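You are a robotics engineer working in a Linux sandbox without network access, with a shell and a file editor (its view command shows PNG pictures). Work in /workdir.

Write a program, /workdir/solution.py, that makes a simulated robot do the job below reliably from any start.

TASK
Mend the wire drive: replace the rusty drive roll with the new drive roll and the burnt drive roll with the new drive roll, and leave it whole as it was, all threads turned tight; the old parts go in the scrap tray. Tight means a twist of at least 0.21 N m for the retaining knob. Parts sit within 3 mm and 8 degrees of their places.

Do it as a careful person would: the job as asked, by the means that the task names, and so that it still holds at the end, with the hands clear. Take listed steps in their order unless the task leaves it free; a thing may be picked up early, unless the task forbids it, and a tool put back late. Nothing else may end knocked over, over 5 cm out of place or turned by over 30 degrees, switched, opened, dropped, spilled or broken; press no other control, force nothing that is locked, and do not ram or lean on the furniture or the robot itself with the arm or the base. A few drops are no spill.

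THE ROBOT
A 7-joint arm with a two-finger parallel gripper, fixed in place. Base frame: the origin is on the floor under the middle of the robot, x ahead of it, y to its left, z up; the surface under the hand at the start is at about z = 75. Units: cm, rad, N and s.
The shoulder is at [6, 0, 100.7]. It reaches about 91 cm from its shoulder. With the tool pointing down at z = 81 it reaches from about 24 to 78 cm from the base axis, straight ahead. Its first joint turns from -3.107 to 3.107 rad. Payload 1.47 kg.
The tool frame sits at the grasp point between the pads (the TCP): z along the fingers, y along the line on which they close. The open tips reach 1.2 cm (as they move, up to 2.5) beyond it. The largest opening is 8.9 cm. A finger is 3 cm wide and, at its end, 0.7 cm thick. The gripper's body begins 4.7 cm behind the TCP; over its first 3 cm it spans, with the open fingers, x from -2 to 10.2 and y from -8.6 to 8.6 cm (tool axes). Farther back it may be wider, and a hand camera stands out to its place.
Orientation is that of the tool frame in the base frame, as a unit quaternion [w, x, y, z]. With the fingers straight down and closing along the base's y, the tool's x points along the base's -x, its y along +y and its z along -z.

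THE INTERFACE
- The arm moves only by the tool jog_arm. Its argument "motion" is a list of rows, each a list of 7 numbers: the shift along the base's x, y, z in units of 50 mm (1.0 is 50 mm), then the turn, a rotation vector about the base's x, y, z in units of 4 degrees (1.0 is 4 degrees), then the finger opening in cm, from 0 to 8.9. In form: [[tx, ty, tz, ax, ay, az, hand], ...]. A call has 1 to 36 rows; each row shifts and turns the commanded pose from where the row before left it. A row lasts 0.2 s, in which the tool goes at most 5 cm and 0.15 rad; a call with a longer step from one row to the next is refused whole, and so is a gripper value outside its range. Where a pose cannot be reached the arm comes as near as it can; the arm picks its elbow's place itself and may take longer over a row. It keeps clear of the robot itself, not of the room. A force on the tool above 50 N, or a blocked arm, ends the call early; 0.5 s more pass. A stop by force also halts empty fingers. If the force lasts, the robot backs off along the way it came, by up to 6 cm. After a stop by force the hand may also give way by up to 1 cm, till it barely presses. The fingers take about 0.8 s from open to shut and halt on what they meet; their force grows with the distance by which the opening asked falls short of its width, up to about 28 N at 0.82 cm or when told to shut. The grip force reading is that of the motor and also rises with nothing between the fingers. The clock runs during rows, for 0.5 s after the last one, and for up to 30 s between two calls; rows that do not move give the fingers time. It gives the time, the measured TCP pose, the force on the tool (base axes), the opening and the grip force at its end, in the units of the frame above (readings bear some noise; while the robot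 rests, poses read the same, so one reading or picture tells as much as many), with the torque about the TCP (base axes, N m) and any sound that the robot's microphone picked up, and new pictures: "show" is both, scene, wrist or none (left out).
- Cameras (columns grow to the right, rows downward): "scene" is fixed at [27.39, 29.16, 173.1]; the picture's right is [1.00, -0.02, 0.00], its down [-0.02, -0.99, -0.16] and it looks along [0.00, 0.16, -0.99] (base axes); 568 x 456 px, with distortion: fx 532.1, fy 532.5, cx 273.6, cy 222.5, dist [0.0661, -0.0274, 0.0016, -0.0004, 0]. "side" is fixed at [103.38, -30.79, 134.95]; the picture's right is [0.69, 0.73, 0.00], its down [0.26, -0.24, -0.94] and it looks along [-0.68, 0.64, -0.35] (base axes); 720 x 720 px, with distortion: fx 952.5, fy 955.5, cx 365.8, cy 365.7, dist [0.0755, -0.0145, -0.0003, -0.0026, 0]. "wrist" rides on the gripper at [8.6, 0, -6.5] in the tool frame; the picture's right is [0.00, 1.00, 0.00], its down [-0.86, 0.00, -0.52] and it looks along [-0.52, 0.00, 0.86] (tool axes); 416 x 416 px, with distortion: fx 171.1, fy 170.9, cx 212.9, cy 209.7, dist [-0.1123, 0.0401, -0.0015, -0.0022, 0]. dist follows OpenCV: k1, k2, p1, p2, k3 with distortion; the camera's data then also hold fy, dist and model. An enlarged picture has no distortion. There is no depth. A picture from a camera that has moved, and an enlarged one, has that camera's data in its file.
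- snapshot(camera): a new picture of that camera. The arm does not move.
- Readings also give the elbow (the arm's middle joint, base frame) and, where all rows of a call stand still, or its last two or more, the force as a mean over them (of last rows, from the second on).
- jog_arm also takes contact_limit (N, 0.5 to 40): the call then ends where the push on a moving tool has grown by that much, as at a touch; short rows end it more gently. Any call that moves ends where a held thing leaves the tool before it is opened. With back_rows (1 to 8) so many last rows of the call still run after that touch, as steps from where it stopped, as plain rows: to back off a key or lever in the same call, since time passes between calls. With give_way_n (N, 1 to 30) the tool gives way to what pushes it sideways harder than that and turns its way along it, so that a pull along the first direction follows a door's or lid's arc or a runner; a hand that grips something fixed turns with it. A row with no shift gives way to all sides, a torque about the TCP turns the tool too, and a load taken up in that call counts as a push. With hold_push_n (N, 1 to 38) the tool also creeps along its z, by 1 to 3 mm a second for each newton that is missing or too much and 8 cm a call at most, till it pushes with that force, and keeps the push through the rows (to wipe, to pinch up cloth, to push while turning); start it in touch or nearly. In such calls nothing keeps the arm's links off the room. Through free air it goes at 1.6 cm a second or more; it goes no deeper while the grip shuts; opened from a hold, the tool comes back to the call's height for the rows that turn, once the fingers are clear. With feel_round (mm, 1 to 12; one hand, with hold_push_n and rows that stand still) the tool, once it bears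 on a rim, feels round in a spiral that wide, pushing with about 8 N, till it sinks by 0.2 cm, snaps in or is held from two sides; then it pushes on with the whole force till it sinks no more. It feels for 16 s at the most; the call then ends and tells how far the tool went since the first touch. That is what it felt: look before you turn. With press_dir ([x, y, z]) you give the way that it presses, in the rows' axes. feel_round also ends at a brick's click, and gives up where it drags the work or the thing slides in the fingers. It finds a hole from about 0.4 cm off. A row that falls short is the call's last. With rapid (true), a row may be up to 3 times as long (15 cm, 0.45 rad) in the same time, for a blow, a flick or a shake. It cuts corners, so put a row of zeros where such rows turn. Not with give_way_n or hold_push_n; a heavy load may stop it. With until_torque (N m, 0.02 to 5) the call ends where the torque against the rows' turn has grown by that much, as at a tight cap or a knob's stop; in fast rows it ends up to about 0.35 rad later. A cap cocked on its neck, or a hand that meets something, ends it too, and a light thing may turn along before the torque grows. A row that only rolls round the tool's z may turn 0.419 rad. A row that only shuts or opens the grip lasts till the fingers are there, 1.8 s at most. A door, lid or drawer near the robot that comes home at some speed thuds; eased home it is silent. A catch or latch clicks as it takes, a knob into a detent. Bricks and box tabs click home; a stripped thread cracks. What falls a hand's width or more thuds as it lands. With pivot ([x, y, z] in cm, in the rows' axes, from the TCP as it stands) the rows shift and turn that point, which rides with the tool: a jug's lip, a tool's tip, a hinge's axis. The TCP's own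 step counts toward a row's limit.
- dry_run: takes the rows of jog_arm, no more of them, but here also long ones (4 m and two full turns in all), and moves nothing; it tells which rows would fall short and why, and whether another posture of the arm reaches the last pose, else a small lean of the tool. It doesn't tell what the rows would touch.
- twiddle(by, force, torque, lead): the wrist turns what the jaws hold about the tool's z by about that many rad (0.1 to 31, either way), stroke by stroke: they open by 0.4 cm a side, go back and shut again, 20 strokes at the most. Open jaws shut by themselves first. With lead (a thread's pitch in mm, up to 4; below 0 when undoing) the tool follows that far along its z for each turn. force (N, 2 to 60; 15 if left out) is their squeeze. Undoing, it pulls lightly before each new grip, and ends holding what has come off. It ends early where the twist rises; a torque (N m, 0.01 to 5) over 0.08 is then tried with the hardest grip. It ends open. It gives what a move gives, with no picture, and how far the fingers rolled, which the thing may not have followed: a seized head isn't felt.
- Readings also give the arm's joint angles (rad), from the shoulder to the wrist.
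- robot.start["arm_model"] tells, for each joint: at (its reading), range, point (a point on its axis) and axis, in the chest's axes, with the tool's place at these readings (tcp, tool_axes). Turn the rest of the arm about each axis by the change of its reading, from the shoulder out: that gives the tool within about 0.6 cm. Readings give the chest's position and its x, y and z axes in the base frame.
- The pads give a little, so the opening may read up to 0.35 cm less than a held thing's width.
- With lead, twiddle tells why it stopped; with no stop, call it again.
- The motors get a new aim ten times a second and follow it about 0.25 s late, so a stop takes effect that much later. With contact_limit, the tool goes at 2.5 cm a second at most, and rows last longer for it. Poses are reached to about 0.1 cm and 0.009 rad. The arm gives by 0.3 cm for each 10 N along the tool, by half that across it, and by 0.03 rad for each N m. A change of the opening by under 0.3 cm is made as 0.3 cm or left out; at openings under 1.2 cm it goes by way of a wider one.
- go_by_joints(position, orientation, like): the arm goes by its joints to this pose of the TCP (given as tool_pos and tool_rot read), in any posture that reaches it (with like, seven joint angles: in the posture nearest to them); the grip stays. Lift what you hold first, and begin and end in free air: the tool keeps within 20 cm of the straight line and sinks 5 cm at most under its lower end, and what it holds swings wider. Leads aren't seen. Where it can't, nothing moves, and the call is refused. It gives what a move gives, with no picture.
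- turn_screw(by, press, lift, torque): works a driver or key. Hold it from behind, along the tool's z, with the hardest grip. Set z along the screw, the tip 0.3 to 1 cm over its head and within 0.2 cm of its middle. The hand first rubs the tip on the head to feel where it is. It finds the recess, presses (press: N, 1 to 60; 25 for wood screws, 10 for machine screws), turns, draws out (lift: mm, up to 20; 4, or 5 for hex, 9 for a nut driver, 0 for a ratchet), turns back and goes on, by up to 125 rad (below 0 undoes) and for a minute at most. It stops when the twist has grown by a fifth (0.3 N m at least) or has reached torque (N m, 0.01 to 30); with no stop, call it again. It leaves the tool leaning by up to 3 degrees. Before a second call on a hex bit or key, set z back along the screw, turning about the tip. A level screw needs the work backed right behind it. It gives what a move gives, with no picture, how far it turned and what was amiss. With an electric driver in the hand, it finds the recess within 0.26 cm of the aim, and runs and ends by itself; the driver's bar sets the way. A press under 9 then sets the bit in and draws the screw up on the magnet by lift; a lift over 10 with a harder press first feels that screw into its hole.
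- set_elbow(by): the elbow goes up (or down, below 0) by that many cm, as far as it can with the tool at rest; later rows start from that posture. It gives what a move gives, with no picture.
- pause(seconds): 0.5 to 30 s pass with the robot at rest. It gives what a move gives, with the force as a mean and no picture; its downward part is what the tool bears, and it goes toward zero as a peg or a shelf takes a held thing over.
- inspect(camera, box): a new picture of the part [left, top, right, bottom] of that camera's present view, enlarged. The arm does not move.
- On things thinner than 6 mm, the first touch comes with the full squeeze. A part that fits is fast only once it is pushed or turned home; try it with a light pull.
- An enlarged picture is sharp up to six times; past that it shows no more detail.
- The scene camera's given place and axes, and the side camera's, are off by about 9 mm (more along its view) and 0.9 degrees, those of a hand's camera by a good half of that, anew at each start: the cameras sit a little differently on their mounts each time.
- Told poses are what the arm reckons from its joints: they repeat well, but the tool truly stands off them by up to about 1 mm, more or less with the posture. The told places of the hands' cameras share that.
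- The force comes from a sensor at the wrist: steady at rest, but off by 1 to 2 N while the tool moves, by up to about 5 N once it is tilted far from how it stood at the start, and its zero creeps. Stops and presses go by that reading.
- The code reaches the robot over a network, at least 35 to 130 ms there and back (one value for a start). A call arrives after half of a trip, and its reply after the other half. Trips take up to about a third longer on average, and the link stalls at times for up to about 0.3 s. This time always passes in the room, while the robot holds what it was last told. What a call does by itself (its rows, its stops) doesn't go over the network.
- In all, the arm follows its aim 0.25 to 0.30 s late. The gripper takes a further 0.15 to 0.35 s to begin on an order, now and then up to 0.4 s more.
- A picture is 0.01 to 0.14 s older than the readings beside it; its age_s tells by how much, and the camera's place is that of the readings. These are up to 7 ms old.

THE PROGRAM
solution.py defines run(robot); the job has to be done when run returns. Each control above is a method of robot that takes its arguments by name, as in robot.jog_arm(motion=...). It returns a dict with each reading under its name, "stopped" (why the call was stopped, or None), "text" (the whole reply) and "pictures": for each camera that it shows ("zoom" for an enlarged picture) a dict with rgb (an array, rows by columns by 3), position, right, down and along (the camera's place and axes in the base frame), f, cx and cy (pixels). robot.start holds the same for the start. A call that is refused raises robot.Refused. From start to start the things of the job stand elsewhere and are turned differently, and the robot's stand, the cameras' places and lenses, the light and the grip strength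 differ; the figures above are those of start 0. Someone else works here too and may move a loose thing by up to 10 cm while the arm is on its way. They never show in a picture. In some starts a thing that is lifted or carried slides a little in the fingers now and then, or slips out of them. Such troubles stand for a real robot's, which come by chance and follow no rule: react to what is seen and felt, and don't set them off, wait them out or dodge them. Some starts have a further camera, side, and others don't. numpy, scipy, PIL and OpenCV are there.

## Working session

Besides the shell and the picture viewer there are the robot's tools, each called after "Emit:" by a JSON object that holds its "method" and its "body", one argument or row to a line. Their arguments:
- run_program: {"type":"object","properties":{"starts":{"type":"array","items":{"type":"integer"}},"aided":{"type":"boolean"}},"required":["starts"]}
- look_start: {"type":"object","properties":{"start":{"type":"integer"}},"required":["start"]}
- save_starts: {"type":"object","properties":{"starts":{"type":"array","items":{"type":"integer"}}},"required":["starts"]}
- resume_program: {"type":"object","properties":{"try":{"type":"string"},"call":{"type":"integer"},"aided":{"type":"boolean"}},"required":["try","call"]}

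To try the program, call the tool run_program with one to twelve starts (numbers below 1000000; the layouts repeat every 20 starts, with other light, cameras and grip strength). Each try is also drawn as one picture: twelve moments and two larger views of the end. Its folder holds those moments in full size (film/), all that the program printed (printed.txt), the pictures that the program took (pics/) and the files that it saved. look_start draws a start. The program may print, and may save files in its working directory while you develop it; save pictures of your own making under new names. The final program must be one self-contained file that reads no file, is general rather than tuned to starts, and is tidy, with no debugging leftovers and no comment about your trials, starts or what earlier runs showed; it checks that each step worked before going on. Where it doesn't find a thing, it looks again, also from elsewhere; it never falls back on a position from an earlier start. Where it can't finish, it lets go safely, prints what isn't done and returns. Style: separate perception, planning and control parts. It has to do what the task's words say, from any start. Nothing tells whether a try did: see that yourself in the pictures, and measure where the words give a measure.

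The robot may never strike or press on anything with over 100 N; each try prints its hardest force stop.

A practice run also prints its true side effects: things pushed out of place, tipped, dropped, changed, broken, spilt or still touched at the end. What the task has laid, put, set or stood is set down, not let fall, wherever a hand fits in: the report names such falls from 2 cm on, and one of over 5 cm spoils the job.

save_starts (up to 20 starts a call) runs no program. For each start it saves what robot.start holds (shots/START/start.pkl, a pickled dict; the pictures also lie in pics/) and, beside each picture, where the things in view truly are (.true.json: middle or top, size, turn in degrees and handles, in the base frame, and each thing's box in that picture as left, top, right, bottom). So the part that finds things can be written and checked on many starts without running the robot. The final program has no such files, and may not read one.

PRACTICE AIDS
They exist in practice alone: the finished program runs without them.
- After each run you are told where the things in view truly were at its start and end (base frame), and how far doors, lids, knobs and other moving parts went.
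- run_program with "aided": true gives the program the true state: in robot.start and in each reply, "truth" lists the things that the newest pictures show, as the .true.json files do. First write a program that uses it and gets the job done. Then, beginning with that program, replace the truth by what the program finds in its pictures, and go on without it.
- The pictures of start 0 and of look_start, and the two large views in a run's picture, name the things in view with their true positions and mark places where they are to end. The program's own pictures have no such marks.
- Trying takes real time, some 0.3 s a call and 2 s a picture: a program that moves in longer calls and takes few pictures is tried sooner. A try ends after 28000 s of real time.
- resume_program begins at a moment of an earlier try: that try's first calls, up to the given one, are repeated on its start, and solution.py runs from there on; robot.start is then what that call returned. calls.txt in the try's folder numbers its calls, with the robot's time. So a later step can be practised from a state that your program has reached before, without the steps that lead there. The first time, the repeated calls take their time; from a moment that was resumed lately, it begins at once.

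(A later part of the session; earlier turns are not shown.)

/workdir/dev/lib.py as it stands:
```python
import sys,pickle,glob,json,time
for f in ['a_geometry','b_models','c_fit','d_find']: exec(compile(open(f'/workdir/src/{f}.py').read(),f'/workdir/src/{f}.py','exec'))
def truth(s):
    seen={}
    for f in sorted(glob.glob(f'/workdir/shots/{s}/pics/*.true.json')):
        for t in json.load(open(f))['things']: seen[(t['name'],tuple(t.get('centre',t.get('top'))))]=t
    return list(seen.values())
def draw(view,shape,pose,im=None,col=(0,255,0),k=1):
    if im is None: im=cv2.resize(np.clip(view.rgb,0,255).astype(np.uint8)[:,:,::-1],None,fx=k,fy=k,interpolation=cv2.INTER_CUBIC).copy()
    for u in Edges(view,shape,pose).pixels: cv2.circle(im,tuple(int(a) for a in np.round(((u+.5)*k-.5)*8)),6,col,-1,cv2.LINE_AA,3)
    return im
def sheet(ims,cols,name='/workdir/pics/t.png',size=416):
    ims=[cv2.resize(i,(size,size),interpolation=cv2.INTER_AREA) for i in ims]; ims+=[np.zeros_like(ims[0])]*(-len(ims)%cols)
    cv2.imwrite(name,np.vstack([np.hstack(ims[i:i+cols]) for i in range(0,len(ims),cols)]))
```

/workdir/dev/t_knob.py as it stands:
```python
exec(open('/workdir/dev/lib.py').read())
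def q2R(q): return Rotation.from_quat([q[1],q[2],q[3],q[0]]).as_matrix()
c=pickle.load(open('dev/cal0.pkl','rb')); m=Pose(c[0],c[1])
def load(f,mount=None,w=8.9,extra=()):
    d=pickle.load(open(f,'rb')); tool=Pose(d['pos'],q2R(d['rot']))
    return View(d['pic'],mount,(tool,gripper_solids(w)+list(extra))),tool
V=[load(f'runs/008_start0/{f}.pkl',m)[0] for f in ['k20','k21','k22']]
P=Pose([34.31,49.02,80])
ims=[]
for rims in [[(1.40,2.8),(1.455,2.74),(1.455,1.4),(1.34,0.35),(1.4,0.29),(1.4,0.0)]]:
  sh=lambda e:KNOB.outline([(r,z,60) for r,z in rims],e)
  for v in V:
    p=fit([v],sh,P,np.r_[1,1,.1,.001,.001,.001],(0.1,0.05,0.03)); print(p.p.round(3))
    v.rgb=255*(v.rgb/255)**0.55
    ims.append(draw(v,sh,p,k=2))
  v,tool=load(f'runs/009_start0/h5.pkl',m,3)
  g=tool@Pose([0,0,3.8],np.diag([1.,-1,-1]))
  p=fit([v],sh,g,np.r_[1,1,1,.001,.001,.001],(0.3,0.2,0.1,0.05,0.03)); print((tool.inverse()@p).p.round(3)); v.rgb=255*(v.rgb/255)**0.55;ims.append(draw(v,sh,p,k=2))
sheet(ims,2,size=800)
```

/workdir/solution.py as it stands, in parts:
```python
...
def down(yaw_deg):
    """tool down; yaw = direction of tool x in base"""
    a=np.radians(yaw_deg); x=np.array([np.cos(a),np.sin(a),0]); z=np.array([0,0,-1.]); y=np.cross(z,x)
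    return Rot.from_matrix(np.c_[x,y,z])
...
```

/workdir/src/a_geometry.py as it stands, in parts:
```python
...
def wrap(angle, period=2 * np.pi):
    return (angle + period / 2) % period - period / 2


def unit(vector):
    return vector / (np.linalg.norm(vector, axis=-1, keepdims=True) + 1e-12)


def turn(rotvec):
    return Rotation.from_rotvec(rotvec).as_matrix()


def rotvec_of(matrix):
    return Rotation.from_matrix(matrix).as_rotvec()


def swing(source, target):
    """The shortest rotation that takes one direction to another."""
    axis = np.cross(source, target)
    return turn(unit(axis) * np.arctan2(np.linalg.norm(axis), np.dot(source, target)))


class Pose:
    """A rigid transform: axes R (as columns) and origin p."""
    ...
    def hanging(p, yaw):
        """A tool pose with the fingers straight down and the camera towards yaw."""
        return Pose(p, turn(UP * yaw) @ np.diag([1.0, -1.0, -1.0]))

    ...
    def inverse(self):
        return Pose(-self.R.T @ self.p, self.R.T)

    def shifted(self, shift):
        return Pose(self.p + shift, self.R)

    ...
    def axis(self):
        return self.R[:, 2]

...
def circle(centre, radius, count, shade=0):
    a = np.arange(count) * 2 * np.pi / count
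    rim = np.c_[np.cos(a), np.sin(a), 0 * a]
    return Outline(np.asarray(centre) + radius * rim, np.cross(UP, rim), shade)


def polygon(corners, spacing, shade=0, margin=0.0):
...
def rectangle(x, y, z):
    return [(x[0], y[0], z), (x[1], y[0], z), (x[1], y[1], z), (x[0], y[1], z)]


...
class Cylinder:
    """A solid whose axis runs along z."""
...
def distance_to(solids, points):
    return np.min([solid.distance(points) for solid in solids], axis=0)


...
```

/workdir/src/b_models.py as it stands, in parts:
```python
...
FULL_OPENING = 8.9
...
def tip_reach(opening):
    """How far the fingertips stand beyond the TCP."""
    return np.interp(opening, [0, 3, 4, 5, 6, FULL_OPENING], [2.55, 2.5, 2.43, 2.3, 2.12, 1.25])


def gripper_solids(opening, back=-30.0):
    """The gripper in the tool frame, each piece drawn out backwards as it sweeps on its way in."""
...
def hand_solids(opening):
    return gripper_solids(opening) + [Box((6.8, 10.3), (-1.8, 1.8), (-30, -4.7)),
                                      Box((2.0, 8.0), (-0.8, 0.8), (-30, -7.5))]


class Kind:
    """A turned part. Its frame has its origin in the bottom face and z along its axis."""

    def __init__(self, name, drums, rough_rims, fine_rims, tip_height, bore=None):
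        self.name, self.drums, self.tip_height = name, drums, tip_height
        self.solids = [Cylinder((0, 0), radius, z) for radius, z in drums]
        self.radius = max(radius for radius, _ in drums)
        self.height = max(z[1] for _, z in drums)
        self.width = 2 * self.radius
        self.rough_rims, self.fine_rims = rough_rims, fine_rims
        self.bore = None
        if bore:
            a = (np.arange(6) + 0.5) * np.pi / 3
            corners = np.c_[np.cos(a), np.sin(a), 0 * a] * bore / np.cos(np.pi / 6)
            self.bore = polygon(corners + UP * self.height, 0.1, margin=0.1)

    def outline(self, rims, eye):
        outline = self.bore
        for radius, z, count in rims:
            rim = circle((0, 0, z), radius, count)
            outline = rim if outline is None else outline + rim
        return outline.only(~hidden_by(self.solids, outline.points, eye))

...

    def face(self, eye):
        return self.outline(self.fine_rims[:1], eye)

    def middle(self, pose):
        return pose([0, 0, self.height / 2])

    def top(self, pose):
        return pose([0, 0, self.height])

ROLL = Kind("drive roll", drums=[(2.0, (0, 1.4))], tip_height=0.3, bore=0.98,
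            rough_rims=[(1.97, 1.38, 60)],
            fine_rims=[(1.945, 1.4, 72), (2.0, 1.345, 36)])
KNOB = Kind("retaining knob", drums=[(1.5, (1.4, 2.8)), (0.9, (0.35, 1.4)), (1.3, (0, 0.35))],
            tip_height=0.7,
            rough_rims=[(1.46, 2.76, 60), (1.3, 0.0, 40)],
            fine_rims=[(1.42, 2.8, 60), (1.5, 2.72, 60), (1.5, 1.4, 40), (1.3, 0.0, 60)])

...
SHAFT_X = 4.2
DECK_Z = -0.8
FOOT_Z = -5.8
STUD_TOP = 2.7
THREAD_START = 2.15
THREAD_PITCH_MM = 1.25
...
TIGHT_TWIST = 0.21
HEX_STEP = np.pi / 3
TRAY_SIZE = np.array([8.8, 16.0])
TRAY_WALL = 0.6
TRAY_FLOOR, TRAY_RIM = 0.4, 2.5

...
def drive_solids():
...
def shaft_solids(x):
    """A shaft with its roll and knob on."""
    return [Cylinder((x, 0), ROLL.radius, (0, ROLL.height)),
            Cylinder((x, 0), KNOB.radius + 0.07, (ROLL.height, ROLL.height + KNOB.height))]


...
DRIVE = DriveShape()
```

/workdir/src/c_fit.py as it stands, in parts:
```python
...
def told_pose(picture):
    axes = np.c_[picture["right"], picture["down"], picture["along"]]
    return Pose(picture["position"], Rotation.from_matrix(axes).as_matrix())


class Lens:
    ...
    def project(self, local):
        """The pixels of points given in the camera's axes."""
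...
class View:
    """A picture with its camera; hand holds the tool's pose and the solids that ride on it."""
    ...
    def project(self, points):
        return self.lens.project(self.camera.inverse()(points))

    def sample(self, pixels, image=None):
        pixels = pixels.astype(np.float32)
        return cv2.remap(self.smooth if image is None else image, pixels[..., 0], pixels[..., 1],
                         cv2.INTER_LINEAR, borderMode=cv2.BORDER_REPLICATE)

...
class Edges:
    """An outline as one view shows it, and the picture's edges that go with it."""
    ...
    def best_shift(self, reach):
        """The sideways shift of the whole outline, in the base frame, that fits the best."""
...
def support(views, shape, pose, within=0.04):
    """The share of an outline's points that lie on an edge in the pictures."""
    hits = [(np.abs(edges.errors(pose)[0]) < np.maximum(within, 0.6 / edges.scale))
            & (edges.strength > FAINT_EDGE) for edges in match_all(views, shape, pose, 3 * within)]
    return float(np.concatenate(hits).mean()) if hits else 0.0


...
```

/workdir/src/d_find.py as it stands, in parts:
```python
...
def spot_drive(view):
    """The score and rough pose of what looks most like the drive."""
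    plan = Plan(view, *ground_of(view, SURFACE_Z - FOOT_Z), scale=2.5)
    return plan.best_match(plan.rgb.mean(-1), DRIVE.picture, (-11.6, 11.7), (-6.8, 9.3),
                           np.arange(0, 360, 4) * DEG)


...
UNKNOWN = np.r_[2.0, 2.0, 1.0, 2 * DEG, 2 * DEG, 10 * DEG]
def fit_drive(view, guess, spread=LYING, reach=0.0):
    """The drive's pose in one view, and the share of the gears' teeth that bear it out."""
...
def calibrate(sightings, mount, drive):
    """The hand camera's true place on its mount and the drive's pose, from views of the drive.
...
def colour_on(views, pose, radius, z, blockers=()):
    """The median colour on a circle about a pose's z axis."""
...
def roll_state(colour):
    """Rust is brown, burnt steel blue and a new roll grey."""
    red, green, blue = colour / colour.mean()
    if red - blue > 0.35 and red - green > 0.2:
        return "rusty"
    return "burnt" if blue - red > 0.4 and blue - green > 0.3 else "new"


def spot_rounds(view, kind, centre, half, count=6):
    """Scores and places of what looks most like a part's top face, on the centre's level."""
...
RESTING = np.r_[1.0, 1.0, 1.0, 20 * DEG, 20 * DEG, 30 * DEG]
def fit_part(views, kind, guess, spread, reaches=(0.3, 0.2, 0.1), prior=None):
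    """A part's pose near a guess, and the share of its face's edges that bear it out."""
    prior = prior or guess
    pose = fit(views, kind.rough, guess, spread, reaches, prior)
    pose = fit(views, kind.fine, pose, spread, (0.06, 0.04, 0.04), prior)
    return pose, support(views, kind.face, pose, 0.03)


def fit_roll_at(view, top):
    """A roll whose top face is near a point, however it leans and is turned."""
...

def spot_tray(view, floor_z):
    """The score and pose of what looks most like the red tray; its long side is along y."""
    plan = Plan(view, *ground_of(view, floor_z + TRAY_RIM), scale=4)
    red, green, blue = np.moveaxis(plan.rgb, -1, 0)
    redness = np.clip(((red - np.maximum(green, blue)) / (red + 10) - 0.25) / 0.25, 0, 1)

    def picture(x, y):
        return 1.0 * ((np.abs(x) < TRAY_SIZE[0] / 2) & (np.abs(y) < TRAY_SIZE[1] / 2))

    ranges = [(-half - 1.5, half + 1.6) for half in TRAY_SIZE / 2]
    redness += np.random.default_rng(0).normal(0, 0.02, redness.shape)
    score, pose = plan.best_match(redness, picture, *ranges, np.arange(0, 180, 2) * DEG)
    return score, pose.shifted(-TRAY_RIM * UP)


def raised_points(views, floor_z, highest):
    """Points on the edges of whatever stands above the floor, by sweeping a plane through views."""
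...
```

View /workdir/pics/t.png

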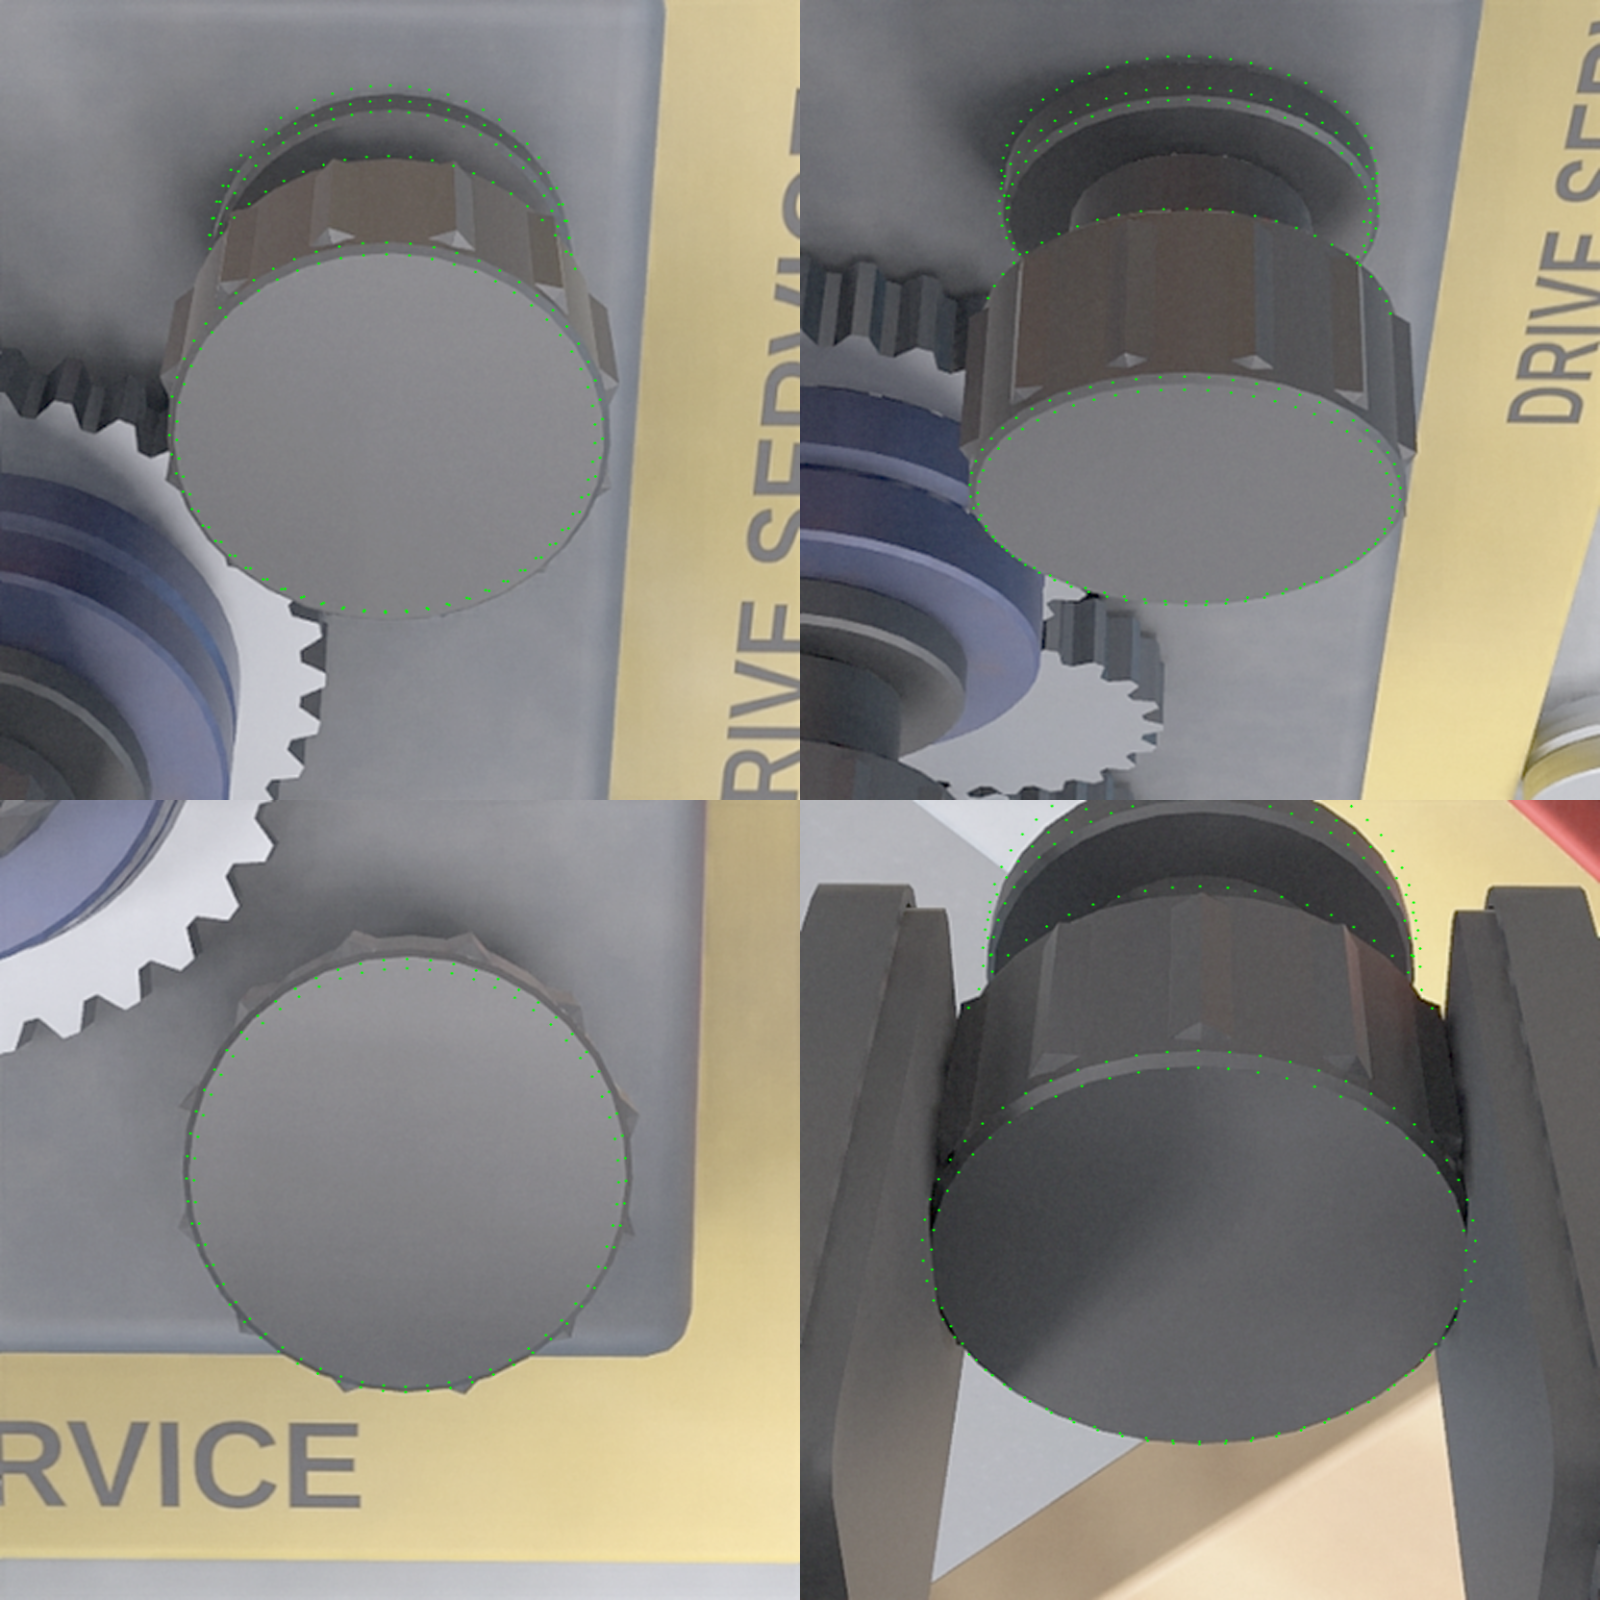

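```bash
cd /workdir && cat > dev/t_knob2.py <<'E'
exec(open('/workdir/dev/t_knob.py').read().split('P=Pose')[0])
P=Pose([34.32,49.02,80])
sh=lambda e:KNOB.outline([(1.44,2.8,60),(1.5,2.74,60)],e)
P=fit(V,sh,P,np.r_[1,1,.01,.001,.001,.001],(0.06,0.04,0.03)); print(P.p)
rs=np.arange(0.6,1.7,0.01); zs=np.arange(3.0,-0.2,-0.01)
maps=[]
for v in V:
    g=np.sqrt(v.rgb.mean(-1)+5); g=cv2.GaussianBlur(g,(0,0),0.6); G=np.hypot(cv2.Sobel(g,5,1,0),cv2.Sobel(g,5,0,1))
    e=P.inverse()(v.camera.p); a0=np.arctan2(e[1],e[0]); acc=0
    for a in a0+np.linspace(-75,75,61)*DEG:
        R,Z=np.meshgrid(rs,zs); pts=np.stack([R*np.cos(a),R*np.sin(a),Z],-1)
        acc=acc+np.minimum(v.sample(v.project(P(pts)),G),2.0)
    maps.append(acc/61)
im=np.stack(maps,-1); im=(im/im.max()*400).clip(0,255).astype(np.uint8); im=cv2.resize(im,None,fx=5,fy=4,interpolation=cv2.INTER_CUBIC)
for r in np.arange(0.6,1.7,0.1): x=int((r-0.6)*500+2); cv2.line(im,(x,0),(x,im.shape[0]),(90,90,90)); cv2.putText(im,'%.1f'%r,(x,12),0,0.4,(255,255,255))
for z in np.arange(0,3,0.2): y=int((3-z)*400+2); cv2.line(im,(0,y),(im.shape[1],y),(90,90,90)); cv2.putText(im,'%.1f'%z,(0,y),0,0.4,(255,255,255))
cv2.imwrite('pics/t.png',im)
E
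python3 dev/t_knob2.py
```

```text
[34.3060678  49.02294134 80.0032371 ]
```

View /workdir/pics/t.png

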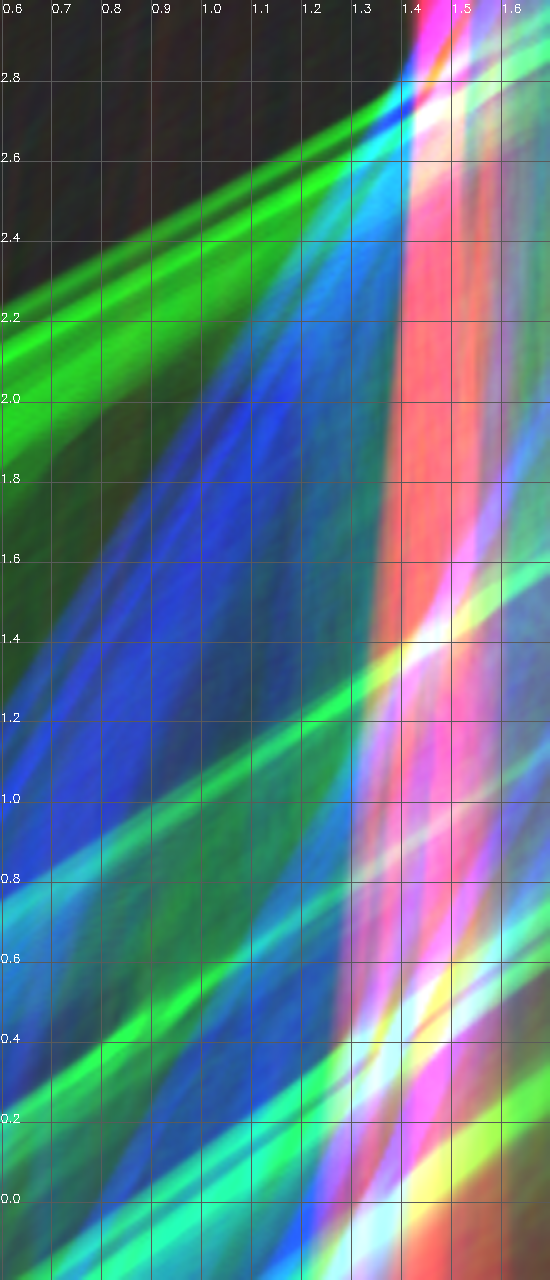

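```bash
cd /workdir && python3 - <<'E'
import re
s=open('src/b_models.py').read()
s=s.replace('''KNOB = Kind("retaining knob", drums=[(1.5, (1.4, 2.8)), (0.9, (0.35, 1.4)), (1.3, (0, 0.35))],
            tip_height=0.7,
            rough_rims=[(1.46, 2.76, 60), (1.3, 0.0, 40)],
            fine_rims=[(1.42, 2.8, 60), (1.5, 2.72, 60), (1.5, 1.4, 40), (1.3, 0.0, 60)])''','''KNOB = Kind("retaining knob", drums=[(1.5, (1.4, 2.8)), (0.9, (0.4, 1.4)), (1.35, (0, 0.4))],
            tip_height=0.7,
            rough_rims=[(1.46, 2.78, 60), (1.47, 1.4, 30), (1.35, 0.0, 30)],
            fine_rims=[(1.44, 2.8, 60), (1.485, 2.755, 60), (1.475, 1.4, 60), (1.31, 0.4, 30),
                       (1.35, 0.02, 60)])''')
open('src/b_models.py','w').write(s)
E
cat > dev/t_arm.py <<'E'
exec(open('/workdir/dev/lib.py').read())
for s in range(20):
    d=pickle.load(open(f'shots/{s}/start.pkl','rb'))
    if s==0: print(d.keys(), d['arm_model'], d['tool_rot'], {k:v for k,v in d['pictures']['wrist'].items() if k!='rgb'})
    print(s,d['chest position'],d['joint angles'],d['tool_rot'])
E
python3 dev/t_arm.py; cat shots/17/pics/000_side.true.json | head -c 3000
```

```text
dict_keys(['stopped', 'text', 'clock', 'tool_pos', 'tool_rot', 'wrist_force', 'moment', 'gripper_width', 'grip_force', 'joint angles', 'elbow', 'chest position', 'chest axes', 'pictures', 'arm_model']) {'at': [1.63345, 0.0, 0.00785, 1.82719, -0.0007, 1.31319, -1.49924], 'range': [[-3.05433, 3.05433], [-2.02458, 2.05949], [-3.05433, 3.05433], [-0.05236, 3.15905], [-3.05433, 3.05433], [-1.65806, 3.10669], [-3.05433, 3.05433]], 'point': [[6.0, 0.0, 0.0], [6.0, 0.0, 0.0], [6.0, 0.0, 29.3], [5.63, 5.24, 29.3], [3.16, 40.25, 28.11], [3.16, 40.25, 28.11], [2.62, 47.84, 18.42]], 'axis': [[0.0, 0.0, 1.0], [-0.998, -0.0626, 0.0], [0.0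, 0.0, 1.0], [-0.9975, -0.0705, 0.0], [-0.0682, 0.9649, -0.2537], [-0.9975, -0.0707, -0.0007], [0.0006, 0.0012, -1.0]], 'slides': [False, False, False, False, False, False, False], 'tcp': [2.63, 47.86, 3.44], 'tool_axes': [[-1.0, 0.0009, -0.0006], [0.0009, 1.0, 0.0012], [0.0006, 0.0012, -1.0]]} [0.0, 0.001, 1.0, 0.001] {'position': array([ -5.98,  47.83, 110.57]), 'right': array([0.002 , 1.    , 0.0016]), 'down': array([ 0.855 , -0.0026,  0.5186]), 'along': array([ 5.186e-01,  4.000e-04, -8.550e-01]), 'f': 171.1, 'cx': 212.9, 'cy': 209.7, 'fy': 170.9, 'dist': array([-0.1123,  0.0401, -0.0015, -0.0022,  0.    ]), 'model': 'radial', 'age_s': 0.037}
0 [-0.01, 0.0, 100.69] [1.634, 0.0, 0.009, 1.827, 0.0, 1.312, -1.499] [0.0, 0.001, 1.0, 0.001]
1 [0.01, -0.0, 100.69] [1.133, -0.283, -0.016, 2.129, -0.005, 1.295, -2.023] [0.0, 0.0, 1.0, 0.0]
2 [-0.01, -0.01, 100.7] [0.641, 0.023, 0.04, 1.78, -0.002, 1.339, -2.461] [0.0, 0.0, 1.0, 0.0]
3 [0.01, -0.0, 100.71] [1.669, -0.134, 0.023, 1.845, 0.003, 1.431, -1.45] [0.0, 0.001, 1.0, 0.0]
4 [-0.03, -0.0, 100.71] [1.028, -0.284, 0.024, 2.028, 0.007, 1.4, -2.091] [0.0, 0.0, 1.0, 0.0]
5 [0.0, 0.01, 100.7] [1.787, -0.054, 0.054, 1.791, 0.003, 1.401, -1.299] [0.0, 0.001, 1.0, 0.001]
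6 [-0.01, 0.0, 100.7] [1.147, -0.623, -0.459, 2.037, -0.264, 1.674, -2.403] [0.0, 0.0, 1.0, 0.0]
7 [-0.0, -0.0, 100.7] [1.194, -0.614, -0.588, 2.061, -0.326, 1.607, -2.459] [0.0, 0.0, 1.0, 0.0]
8 [-0.01, 0.0, 100.69] [1.436, 0.134, 0.003, 1.489, 0.0, 1.518, -1.702] [-0.001, 0.0, 1.0, 0.0]
9 [-0.02, -0.01, 100.68] [1.538, -0.342, 0.003, 2.046, 0.0, 1.44, -1.602] [0.0, -0.001, 1.0, -0.001]
10 [0.01, 0.03, 100.71] [0.73, 0.031, 0.031, 1.756, 0.0, 1.356, -2.379] [0.0, 0.0, 1.0, 0.0]
11 [-0.01, 0.02, 100.71] [1.126, -0.401, 0.054, 2.147, 0.021, 1.395, -1.969] [0.0, 0.001, 1.0, 0.0]
12 [0.01, 0.0, 100.71] [1.709, -0.414, -1.112, 1.934, -0.374, 1.414, -2.447] [-0.001, 0.0, 1.0, -0.001]
13 [-0.01, 0.01, 100.69] [1.58, -0.321, 0.007, 2.051, 0.002, 1.412, -1.557] [0.0, 0.0, 1.0, 0.0]
14 [-0.0, -0.01, 100.71] [1.052, -0.117, 0.016, 1.815, 0.002, 1.442, -2.073] [0.0, 0.0, 1.0, 0.001]
15 [-0.02, 0.0, 100.72] [2.616, -0.206, -0.398, 1.866, -0.08, 1.466, -0.908] [0.0, 0.0, 1.0, 0.0]
16 [0.0, 0.01, 100.69] [0.681, 0.028, 0.035, 1.829, 0.0, 1.285, -2.428] [-0.001, 0.0, 1.0, 0.0]
17 [0.01, 0.02, 100.71] [1.747, -0.33, 0.005, 1.972, 0.003, 1.501, -1.388] [-0.001, 0.0, 1.0, -0.001]
18 [0.0, 0.01, 100.71] [1.923, -0.286, 0.017, 1.979, 0.005, 1.449, -1.203] [0.0, 0.0, 1.0, 0.0]
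19 [0.01, 0.0, 100.71] [1.557, -0.218, 0.003, 1.925, 0.0, 1.433, -1.58] [0.0, 0.0, 1.0, 0.0]
{"time_s": 0.0, "things": [{"name": "new drive roll", "centre": [16.4, 42.9, 75.5], "size": [3.9, 4.0, 1.4], "yaw": 88.0, "tilt": 26, "foot_top_z": [74.0, 77.0], "box": [290, 451, 320, 481]}, {"name": "new drive roll", "centre": [15.9, 55.6, 75.7], "size": [3.9, 4.0, 1.4], "yaw": -165.0, "tilt": 0, "foot_top_z": [75.0, 76.4], "box": [355, 422, 381, 439]}, {"name": "retaining knob", "centre": [27.3, 52.3, 83.6], "size": [3.0, 3.0, 2.8], "yaw": 0.0, "tilt": 0, "foot_top_z": [82.2, 85.0], "box": [398, 403, 421, 431]}, {"name": "retaining knob", "centre": [35.7, 52.3, 83.6], "size": [3.0, 3.0, 2.8], "yaw": 0.0, "tilt": 0, "foot_top_z": [82.2, 85.0], "box": [445, 423, 470, 453]}, {"name": "rusty drive roll", "centre": [27.3, 52.3, 81.5], "size": [3.9, 4.0, 1.4], "yaw": 0.0, "tilt": 0, "foot_top_z": [80.8, 82.2], "box": [394, 421, 425, 442]}, {"name": "burnt drive roll", "centre": [35.7, 52.3, 81.5], "size": [3.9, 4.0, 1.4], "yaw": 0.0, "tilt": 0, "foot_top_z": [80.8, 82.2], "box": [441, 442, 472, 465]}, {"name": "scrap tray", "top": [49.1, 56.0, 75.4], "size": [7.6, 14.6], "yaw": 0.0}, {"name": "red valve knob", "centre": [5.2, 48.0, 75.9], "size": [2.7, 2.7, 1.8], "yaw": 0.0, "tilt": 0, "foot_top_z": [75.0, 76.8], "box": [272, 416, 292, 434]}, {"name": "flow meter block", "centre": [-10.0, 53.0, 78.3], "size": [21.0, 11.5, 6.6], "yaw": 0.0, "tilt": 0, "foot_top_z": [75.0, 81.6], "box": [180, 345, 306, 419]}, {"name": "red float", "centre": [8.3, 53.5, 75.9], "size": [1.0, 1.0, 1.8], "yaw": 0.0, "tilt": 0, "foot_top_z": [75.0, 76.8], "box": [320, 413, 327, 426]}, {"name": "hose tail", "centre": [4.3, 58.0, 77.5], "size": [1.6, 1.9, 4.6], "yaw": 0.0, "tilt": 0, "foot_top_z": [75.2, 79.8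], "box": [322, 379, 334, 400]}, {"name": "tube cover", "centre": [7.5, 64.0, 80.1], "size": [3.9, 3.9, 10.3], "yaw": 0.0, "tilt": 0, "foot_top_z": [75.0, 85.3], "box": [358, 339, 383, 407]}, {"name": "flow tube", "centre": [1.0, 64.8, 79.2], "size": [1.8, 1.8, 8.5], "yaw": 0.0, "tilt": 0, "foot_top_z": [75.0, 83.5], "box": [339, 338, 351, 383]}, {"name": "pressure gauge", "centre": [-10.0, 64.5, 77.5], "size": [5.0, 5.0, 4.2], "yaw": 0.0, "tilt": 0, "foot_top_z": [75.4, 79.6], "box": [285, 338, 316, 363]}]}
```

```bash
cd /workdir && python3 - <<'E'
s=open('src/b_models.py').read()
s=s.replace('''    def __init__(self, name, drums, rough_rims, fine_rims, tip_height, bore=None):
        self.name, self.drums, self.tip_height = name, drums, tip_height
''','''    def __init__(self, name, drums, rough_rims, fine_rims, tip_height, grip_shift, sure, bore=None):
        self.name, self.tip_height, self.grip_shift, self.sure = name, tip_height, grip_shift, sure
''')
s=s.replace('''    """A turned part. Its frame has its origin in the bottom face and z along its axis."""
''','''    """A turned part. Its frame has its origin in the bottom face and z along its axis.

    It is held with the fingertips tip_height over that face and its axis grip_shift towards the
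    camera. It counts as seen when the share sure of its outline lies on a picture's edges.
    """
''')
s=s.replace('''ROLL = Kind("drive roll", drums=[(2.0, (0, 1.4))], tip_height=0.3, bore=0.98,
''','''ROLL = Kind("drive roll", drums=[(2.0, (0, 1.4))], bore=0.98,
            tip_height=0.3, grip_shift=0.4, sure=0.6,
''')
s=s.replace('''            tip_height=0.7,
''','''            tip_height=0.7, grip_shift=0.0, sure=0.45,
''')
s=s.replace('''    def face(self, eye):
        return self.outline(self.fine_rims[:1], eye)

''','''    def face(self, eye):
        return self.outline(self.fine_rims[:1], eye)

    def cover(self, pose):
        return pose(np.vstack([solid.cover(0.4) for solid in self.solids]))

''')
s=s.replace('''HEX_STEP = np.pi / 3
''','''HEX_STEP = np.pi / 3
DECK_CORNER = np.array([8.0, -3.4])
FREE_BEHIND = 17.0
''')
open('src/b_models.py','w').write(s)
s=open('src/d_find.py').read()
s=s.replace('''def spot_tray(view''','''IN_HAND = np.r_[0.5, 0.05, 0.5, 2 * DEG, 15 * DEG, 10 * DEG]


def fit_held(view, kind, held):
    """A held part's pose in the tool frame, which may have slid from the one expected."""
    tool, results = view.hand[0], []
    for pitch in np.array([0, 12, -12, 25, -25, 40, -40]) * DEG:
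        axes = turn([0, pitch, 0]) @ held.R
        guess = tool @ Pose(kind.middle(held) - axes[:, 2] * kind.height / 2, axes)
        for start in (guess, guess.shifted(Edges(view, kind.rough, guess).best_shift(1.2))):
            pose, _ = fit_part([view], kind, start, IN_HAND, prior=guess)
            results.append((tool.inverse() @ pose, support([view], kind.fine, pose, 0.025)))
        if max(share for _, share in results) > 0.75:
            break
    return max(results, key=lambda result: result[1])


def spot_tray(view''')
s=s.replace('''    red, green, blue = colour / colour.mean()
    if red - blue > 0.35 and red - green > 0.2:
        return "rusty"
    return "burnt" if blue - red > 0.4 and blue - green > 0.3 else "new"
''','''    red, _, blue = colour / colour.mean()
    return "rusty" if red - blue > 0.3 else "burnt" if blue - red > 0.25 else "new"
''')
s+='''

class Eyes:
    """The cameras. The mount is where the hand's camera truly sits, against where it is told."""

    def __init__(self, robot, arm):
        self.robot, self.arm, self.mount = robot, arm, Pose()
        picture = self.snapshot("wrist")
        self.lens, self.on_tool = Lens(picture), arm.pose.inverse() @ told_pose(picture)

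    def snapshot(self, camera):
        return self.robot.snapshot(camera=camera)["pictures"][camera]

    def overview(self):
        return View(self.snapshot("scene"))

    def hand_view(self, picture, past_load=True):
        solids, load = gripper_solids(self.arm.width), self.arm.load
        if load and past_load:
            solids.append(Cylinder(load.held.p, load.kind.radius + 0.3, (-5, load.held.p[2] + 0.3)))
        return View(picture, self.mount, (self.arm.pose, solids))

    def wide(self):
        return self.hand_view(self.snapshot("wrist"))

    def close_up(self, point, half, past_load=True):
        """An enlarged view that reaches about half to each side of a point."""
        local = (self.arm.pose @ self.on_tool @ self.mount).inverse()(point)
        rim = self.lens.project(local + circle((0, 0, 0), half, 8).points)
        size = int(np.clip(np.ptp(rim, axis=0).max(), 30, self.lens.size.min()))
        corner = np.clip((rim.min(0) + rim.max(0) - size) / 2, 0, self.lens.size - size).astype(int)
        reply = self.robot.inspect(camera="wrist", box=[int(v) for v in (*corner, *corner + size)])
        return self.hand_view(reply["pictures"]["zoom"], past_load)
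'''
open('src/d_find.py','w').write(s)
E
cat > src/e_plan.py <<'E'


# ----------------------------------------------------------------------------------------------
# Planning
# ----------------------------------------------------------------------------------------------

SHOULDER = np.array([6.0, 0.0, 100.7])
WRIST_BEHIND, WRIST_INSIDE, WRIST_REACH = 24.7, 7.6, 63.6
WRIST_ROLL = 140 * DEG
YAWS = np.arange(0, 360, 5) * DEG


def bearing(point):
    return np.arctan2(*(point - SHOULDER)[1::-1])


def heading(yaw):
    return np.array([np.cos(yaw), np.sin(yaw), 0.0])


def wrist_roll(tool):
    return wrap(tool.yaw - bearing(tool.p))


def in_reach(tool):
    flange = tool.p - WRIST_BEHIND * tool.axis
    out = heading(bearing(flange))
    wrist = flange - WRIST_INSIDE * unit(out - tool.axis * (out @ tool.axis))
    return np.linalg.norm(wrist - SHOULDER) < WRIST_REACH


def leaned_into_reach(tool, pivot=None):
    """The tool pose, with the fingers tipped outwards about a point as far as the reach needs."""
    pivot = tool.p if pivot is None else pivot
    hinge = np.cross(heading(bearing(tool.p)), UP)
    for angle in np.arange(0, 31) * DEG:
        lean = turn(hinge * angle)
        leaned = Pose(pivot + lean @ (tool.p - pivot), lean @ tool.R)
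        if in_reach(leaned):
            break
    return leaned


def path(start, goal, roll, shift_step, turn_step):
    """Tool poses along a straight line that turn the way round that the wrist's roll allows."""
    rolled = roll + wrap(wrist_roll(start) - roll)
    twist = wrist_roll(goal) - rolled + wrap(bearing(goal.p) - bearing(start.p))
    first, last = (rotvec_of(swing(-UP, pose.axis)) for pose in (start, goal))
    count = int(max(np.linalg.norm(goal.p - start.p) / shift_step,
                    (abs(twist) + np.linalg.norm(last - first)) / turn_step)) + 1
    return [Pose(start.p + s * (goal.p - start.p),
                 turn(first + s * (last - first)) @ Pose.hanging(goal.p, start.yaw + s * twist).R)
            for s in np.linspace(0, 1, count + 1)]


class Bench:
    """What is known of the room round the drive, and the tool poses that follow from it."""

    def __init__(self, drive):
        self.drive = drive
        self.first_seen = drive
        x, z = np.meshgrid(np.arange(-45, 35, 1.0), np.arange(0, 26, 1.0))
        behind = np.stack([x, FREE_BEHIND + 0.2 * z, FOOT_Z + z], -1).reshape(-1, 3)
        self.backdrop = drive(behind)
        self.body = np.vstack([solid.cover(0.3) for solid in drive_solids()])

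    @property
    def floor_z(self):
        return self.drive.p[2] + FOOT_Z

    @property
    def travel_z(self):
        return self.drive.p[2] + 8.5

    @property
    def facing(self):
        """The hand's yaw with the camera over the pressure rollers."""
        return self.drive.yaw + np.pi / 2

    def on_shaft(self, x, z=0.0):
        return self.drive @ Pose([x, 0, z])

    def on_deck(self, side):
        return self.drive @ Pose([np.sign(side) * DECK_CORNER[0], DECK_CORNER[1], DECK_Z])

    def obstacles(self, bare_shaft=None):
        """Points on top of the drive, of what is on its shafts and of the board behind it."""
        shafts = [solid.cover(0.3) for x in (-SHAFT_X, SHAFT_X) if x != bare_shaft
                  for solid in shaft_solids(x)]
        return np.vstack([self.drive(np.vstack([self.body, *shafts])), self.backdrop])

    def allows(self, point):
        """Whether the hand may go to a point."""
        return (self.first_seen.inverse()(point)[1] < FREE_BEHIND - 1
                and 25 < np.linalg.norm((point - SHOULDER)[:2]) < 82)

    def looking_at(self, point, height=13.0, ahead=5.0):
        """A tool pose from which the camera looks almost straight down on a point."""
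        room = FREE_BEHIND - self.first_seen.inverse()(point)[1]
        ahead = max(ahead, 9.0 - room)
        yaw = bearing(point) + np.clip(wrap(self.facing - bearing(point)), -np.pi / 2, np.pi / 2)
        tcp = np.r_[(point - ahead * heading(yaw))[:2], max(point[2] + height, self.travel_z)]
        return leaned_into_reach(Pose.hanging(tcp, yaw))

    def calibration_poses(self):
        target = self.drive([0, 1.5, 0])
        for yaw, pitch in [(0, 0), (0, 25), (80, 20), (80, 0), (-80, 0), (-80, 20)]:
            tool = Pose.hanging(target, self.facing + yaw * DEG)
            tool = tool @ Pose(R=turn([0, pitch * DEG, 0])) @ Pose([0, 0, -11.2])
            if abs(wrist_roll(tool)) < WRIST_ROLL:
                yield leaned_into_reach(tool, target)

    def route(self, start, goal):
        """Tool poses from one to another that keep over the things and turn clear of the board."""
        if np.linalg.norm((goal.p - start.p)[:2]) < 1 and abs(wrap(goal.yaw - start.yaw)) < 0.2:
            return [goal]
        ends = [end.shifted(UP * max(0.0, self.travel_z - end.p[2])) for end in (start, goal)]
        if abs(wrap(goal.yaw - start.yaw)) > 20 * DEG:
            back = self.first_seen.R[:, 1]
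            ends[1:1] = [end.shifted(-back * max(0.0, (end.p - self.first_seen.p) @ back - 6))
                         for end in ends]
        return [leaned_into_reach(end) for end in ends] + [goal]


def clearance(tool, opening, points, enough=1.0):
    """The least distance between the hand, on its way in, and points over its fingertips."""
    local = tool.inverse()(points)
    local = local[(local[:, 2] < tip_reach(opening) + 0.1) & (np.abs(local[:, :2]) < 12).all(1)]
    return min(enough, distance_to(hand_solids(opening), local).min()) if len(local) else enough


def grasp_of(kind, part, yaw, follow=1.0):
    """The tool pose that takes a part; with follow under 1 the tool leans less than the part."""
    axes = swing(UP, part.axis) @ Pose.hanging(part.p, yaw).R
    pitch = (1 - follow) * np.arctan2(-axes[2, 0], -axes[2, 2])
    axes = axes @ turn([0, pitch, 0])
    depth = tip_reach(kind.width) + kind.tip_height - kind.height / 2 + 0.75 * abs(np.sin(pitch))
    return Pose(kind.middle(part) - axes @ [kind.grip_shift, 0, depth], axes)


def plan_grasp(kind, part, points, keyed=False):
    """The yaw and follow of the best grasp, and how much room it leaves."""
    options = []
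    for follow in (1.0, 0.5, 0.0) if part.tilt > 8 * DEG else (1.0,):
        for yaw in YAWS:
            tool = grasp_of(kind, part, yaw, follow)
            if abs(wrist_roll(tool)) > WRIST_ROLL or not in_reach(tool.shifted(-4 * tool.axis)):
                continue
            room = clearance(tool, kind.width + 1.0, points, enough=1.5)
            skew = abs(wrap(yaw + np.pi / 2 - part.yaw, HEX_STEP)) if keyed else 0.0
            merit = (np.sqrt(max(room, 0)) + min(room, 0) - 4 * abs(tool.R[2, 1]) - 0.3 * skew
                     - 0.03 * abs(wrist_roll(tool)) - 0.4 * (follow < 1))
            options.append((merit, yaw, follow, room))
    return max(options)[1:] if options else (0.0, 1.0, -1.0)


def fingertips(kind):
    half = kind.width / 2 + 0.7
    return np.array(rectangle((-1.5, 1.5), (-half, half), tip_reach(kind.width)))


def grip_is_fit(kind, held):
    """Whether a part held like this can be put on its shaft."""
    heights = held.inverse()(fingertips(kind))[:, 2]
    return heights.min() > 0.1 and held.tilt < 15 * DEG and abs(held.p[0] - kind.grip_shift) < 0.8


def plan_mounting(kind, held, goal, points):
    """The tool pose that puts a held part on its shaft with the most room round the fingers."""
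    steps = np.arange(6) * HEX_STEP if kind.bore else YAWS
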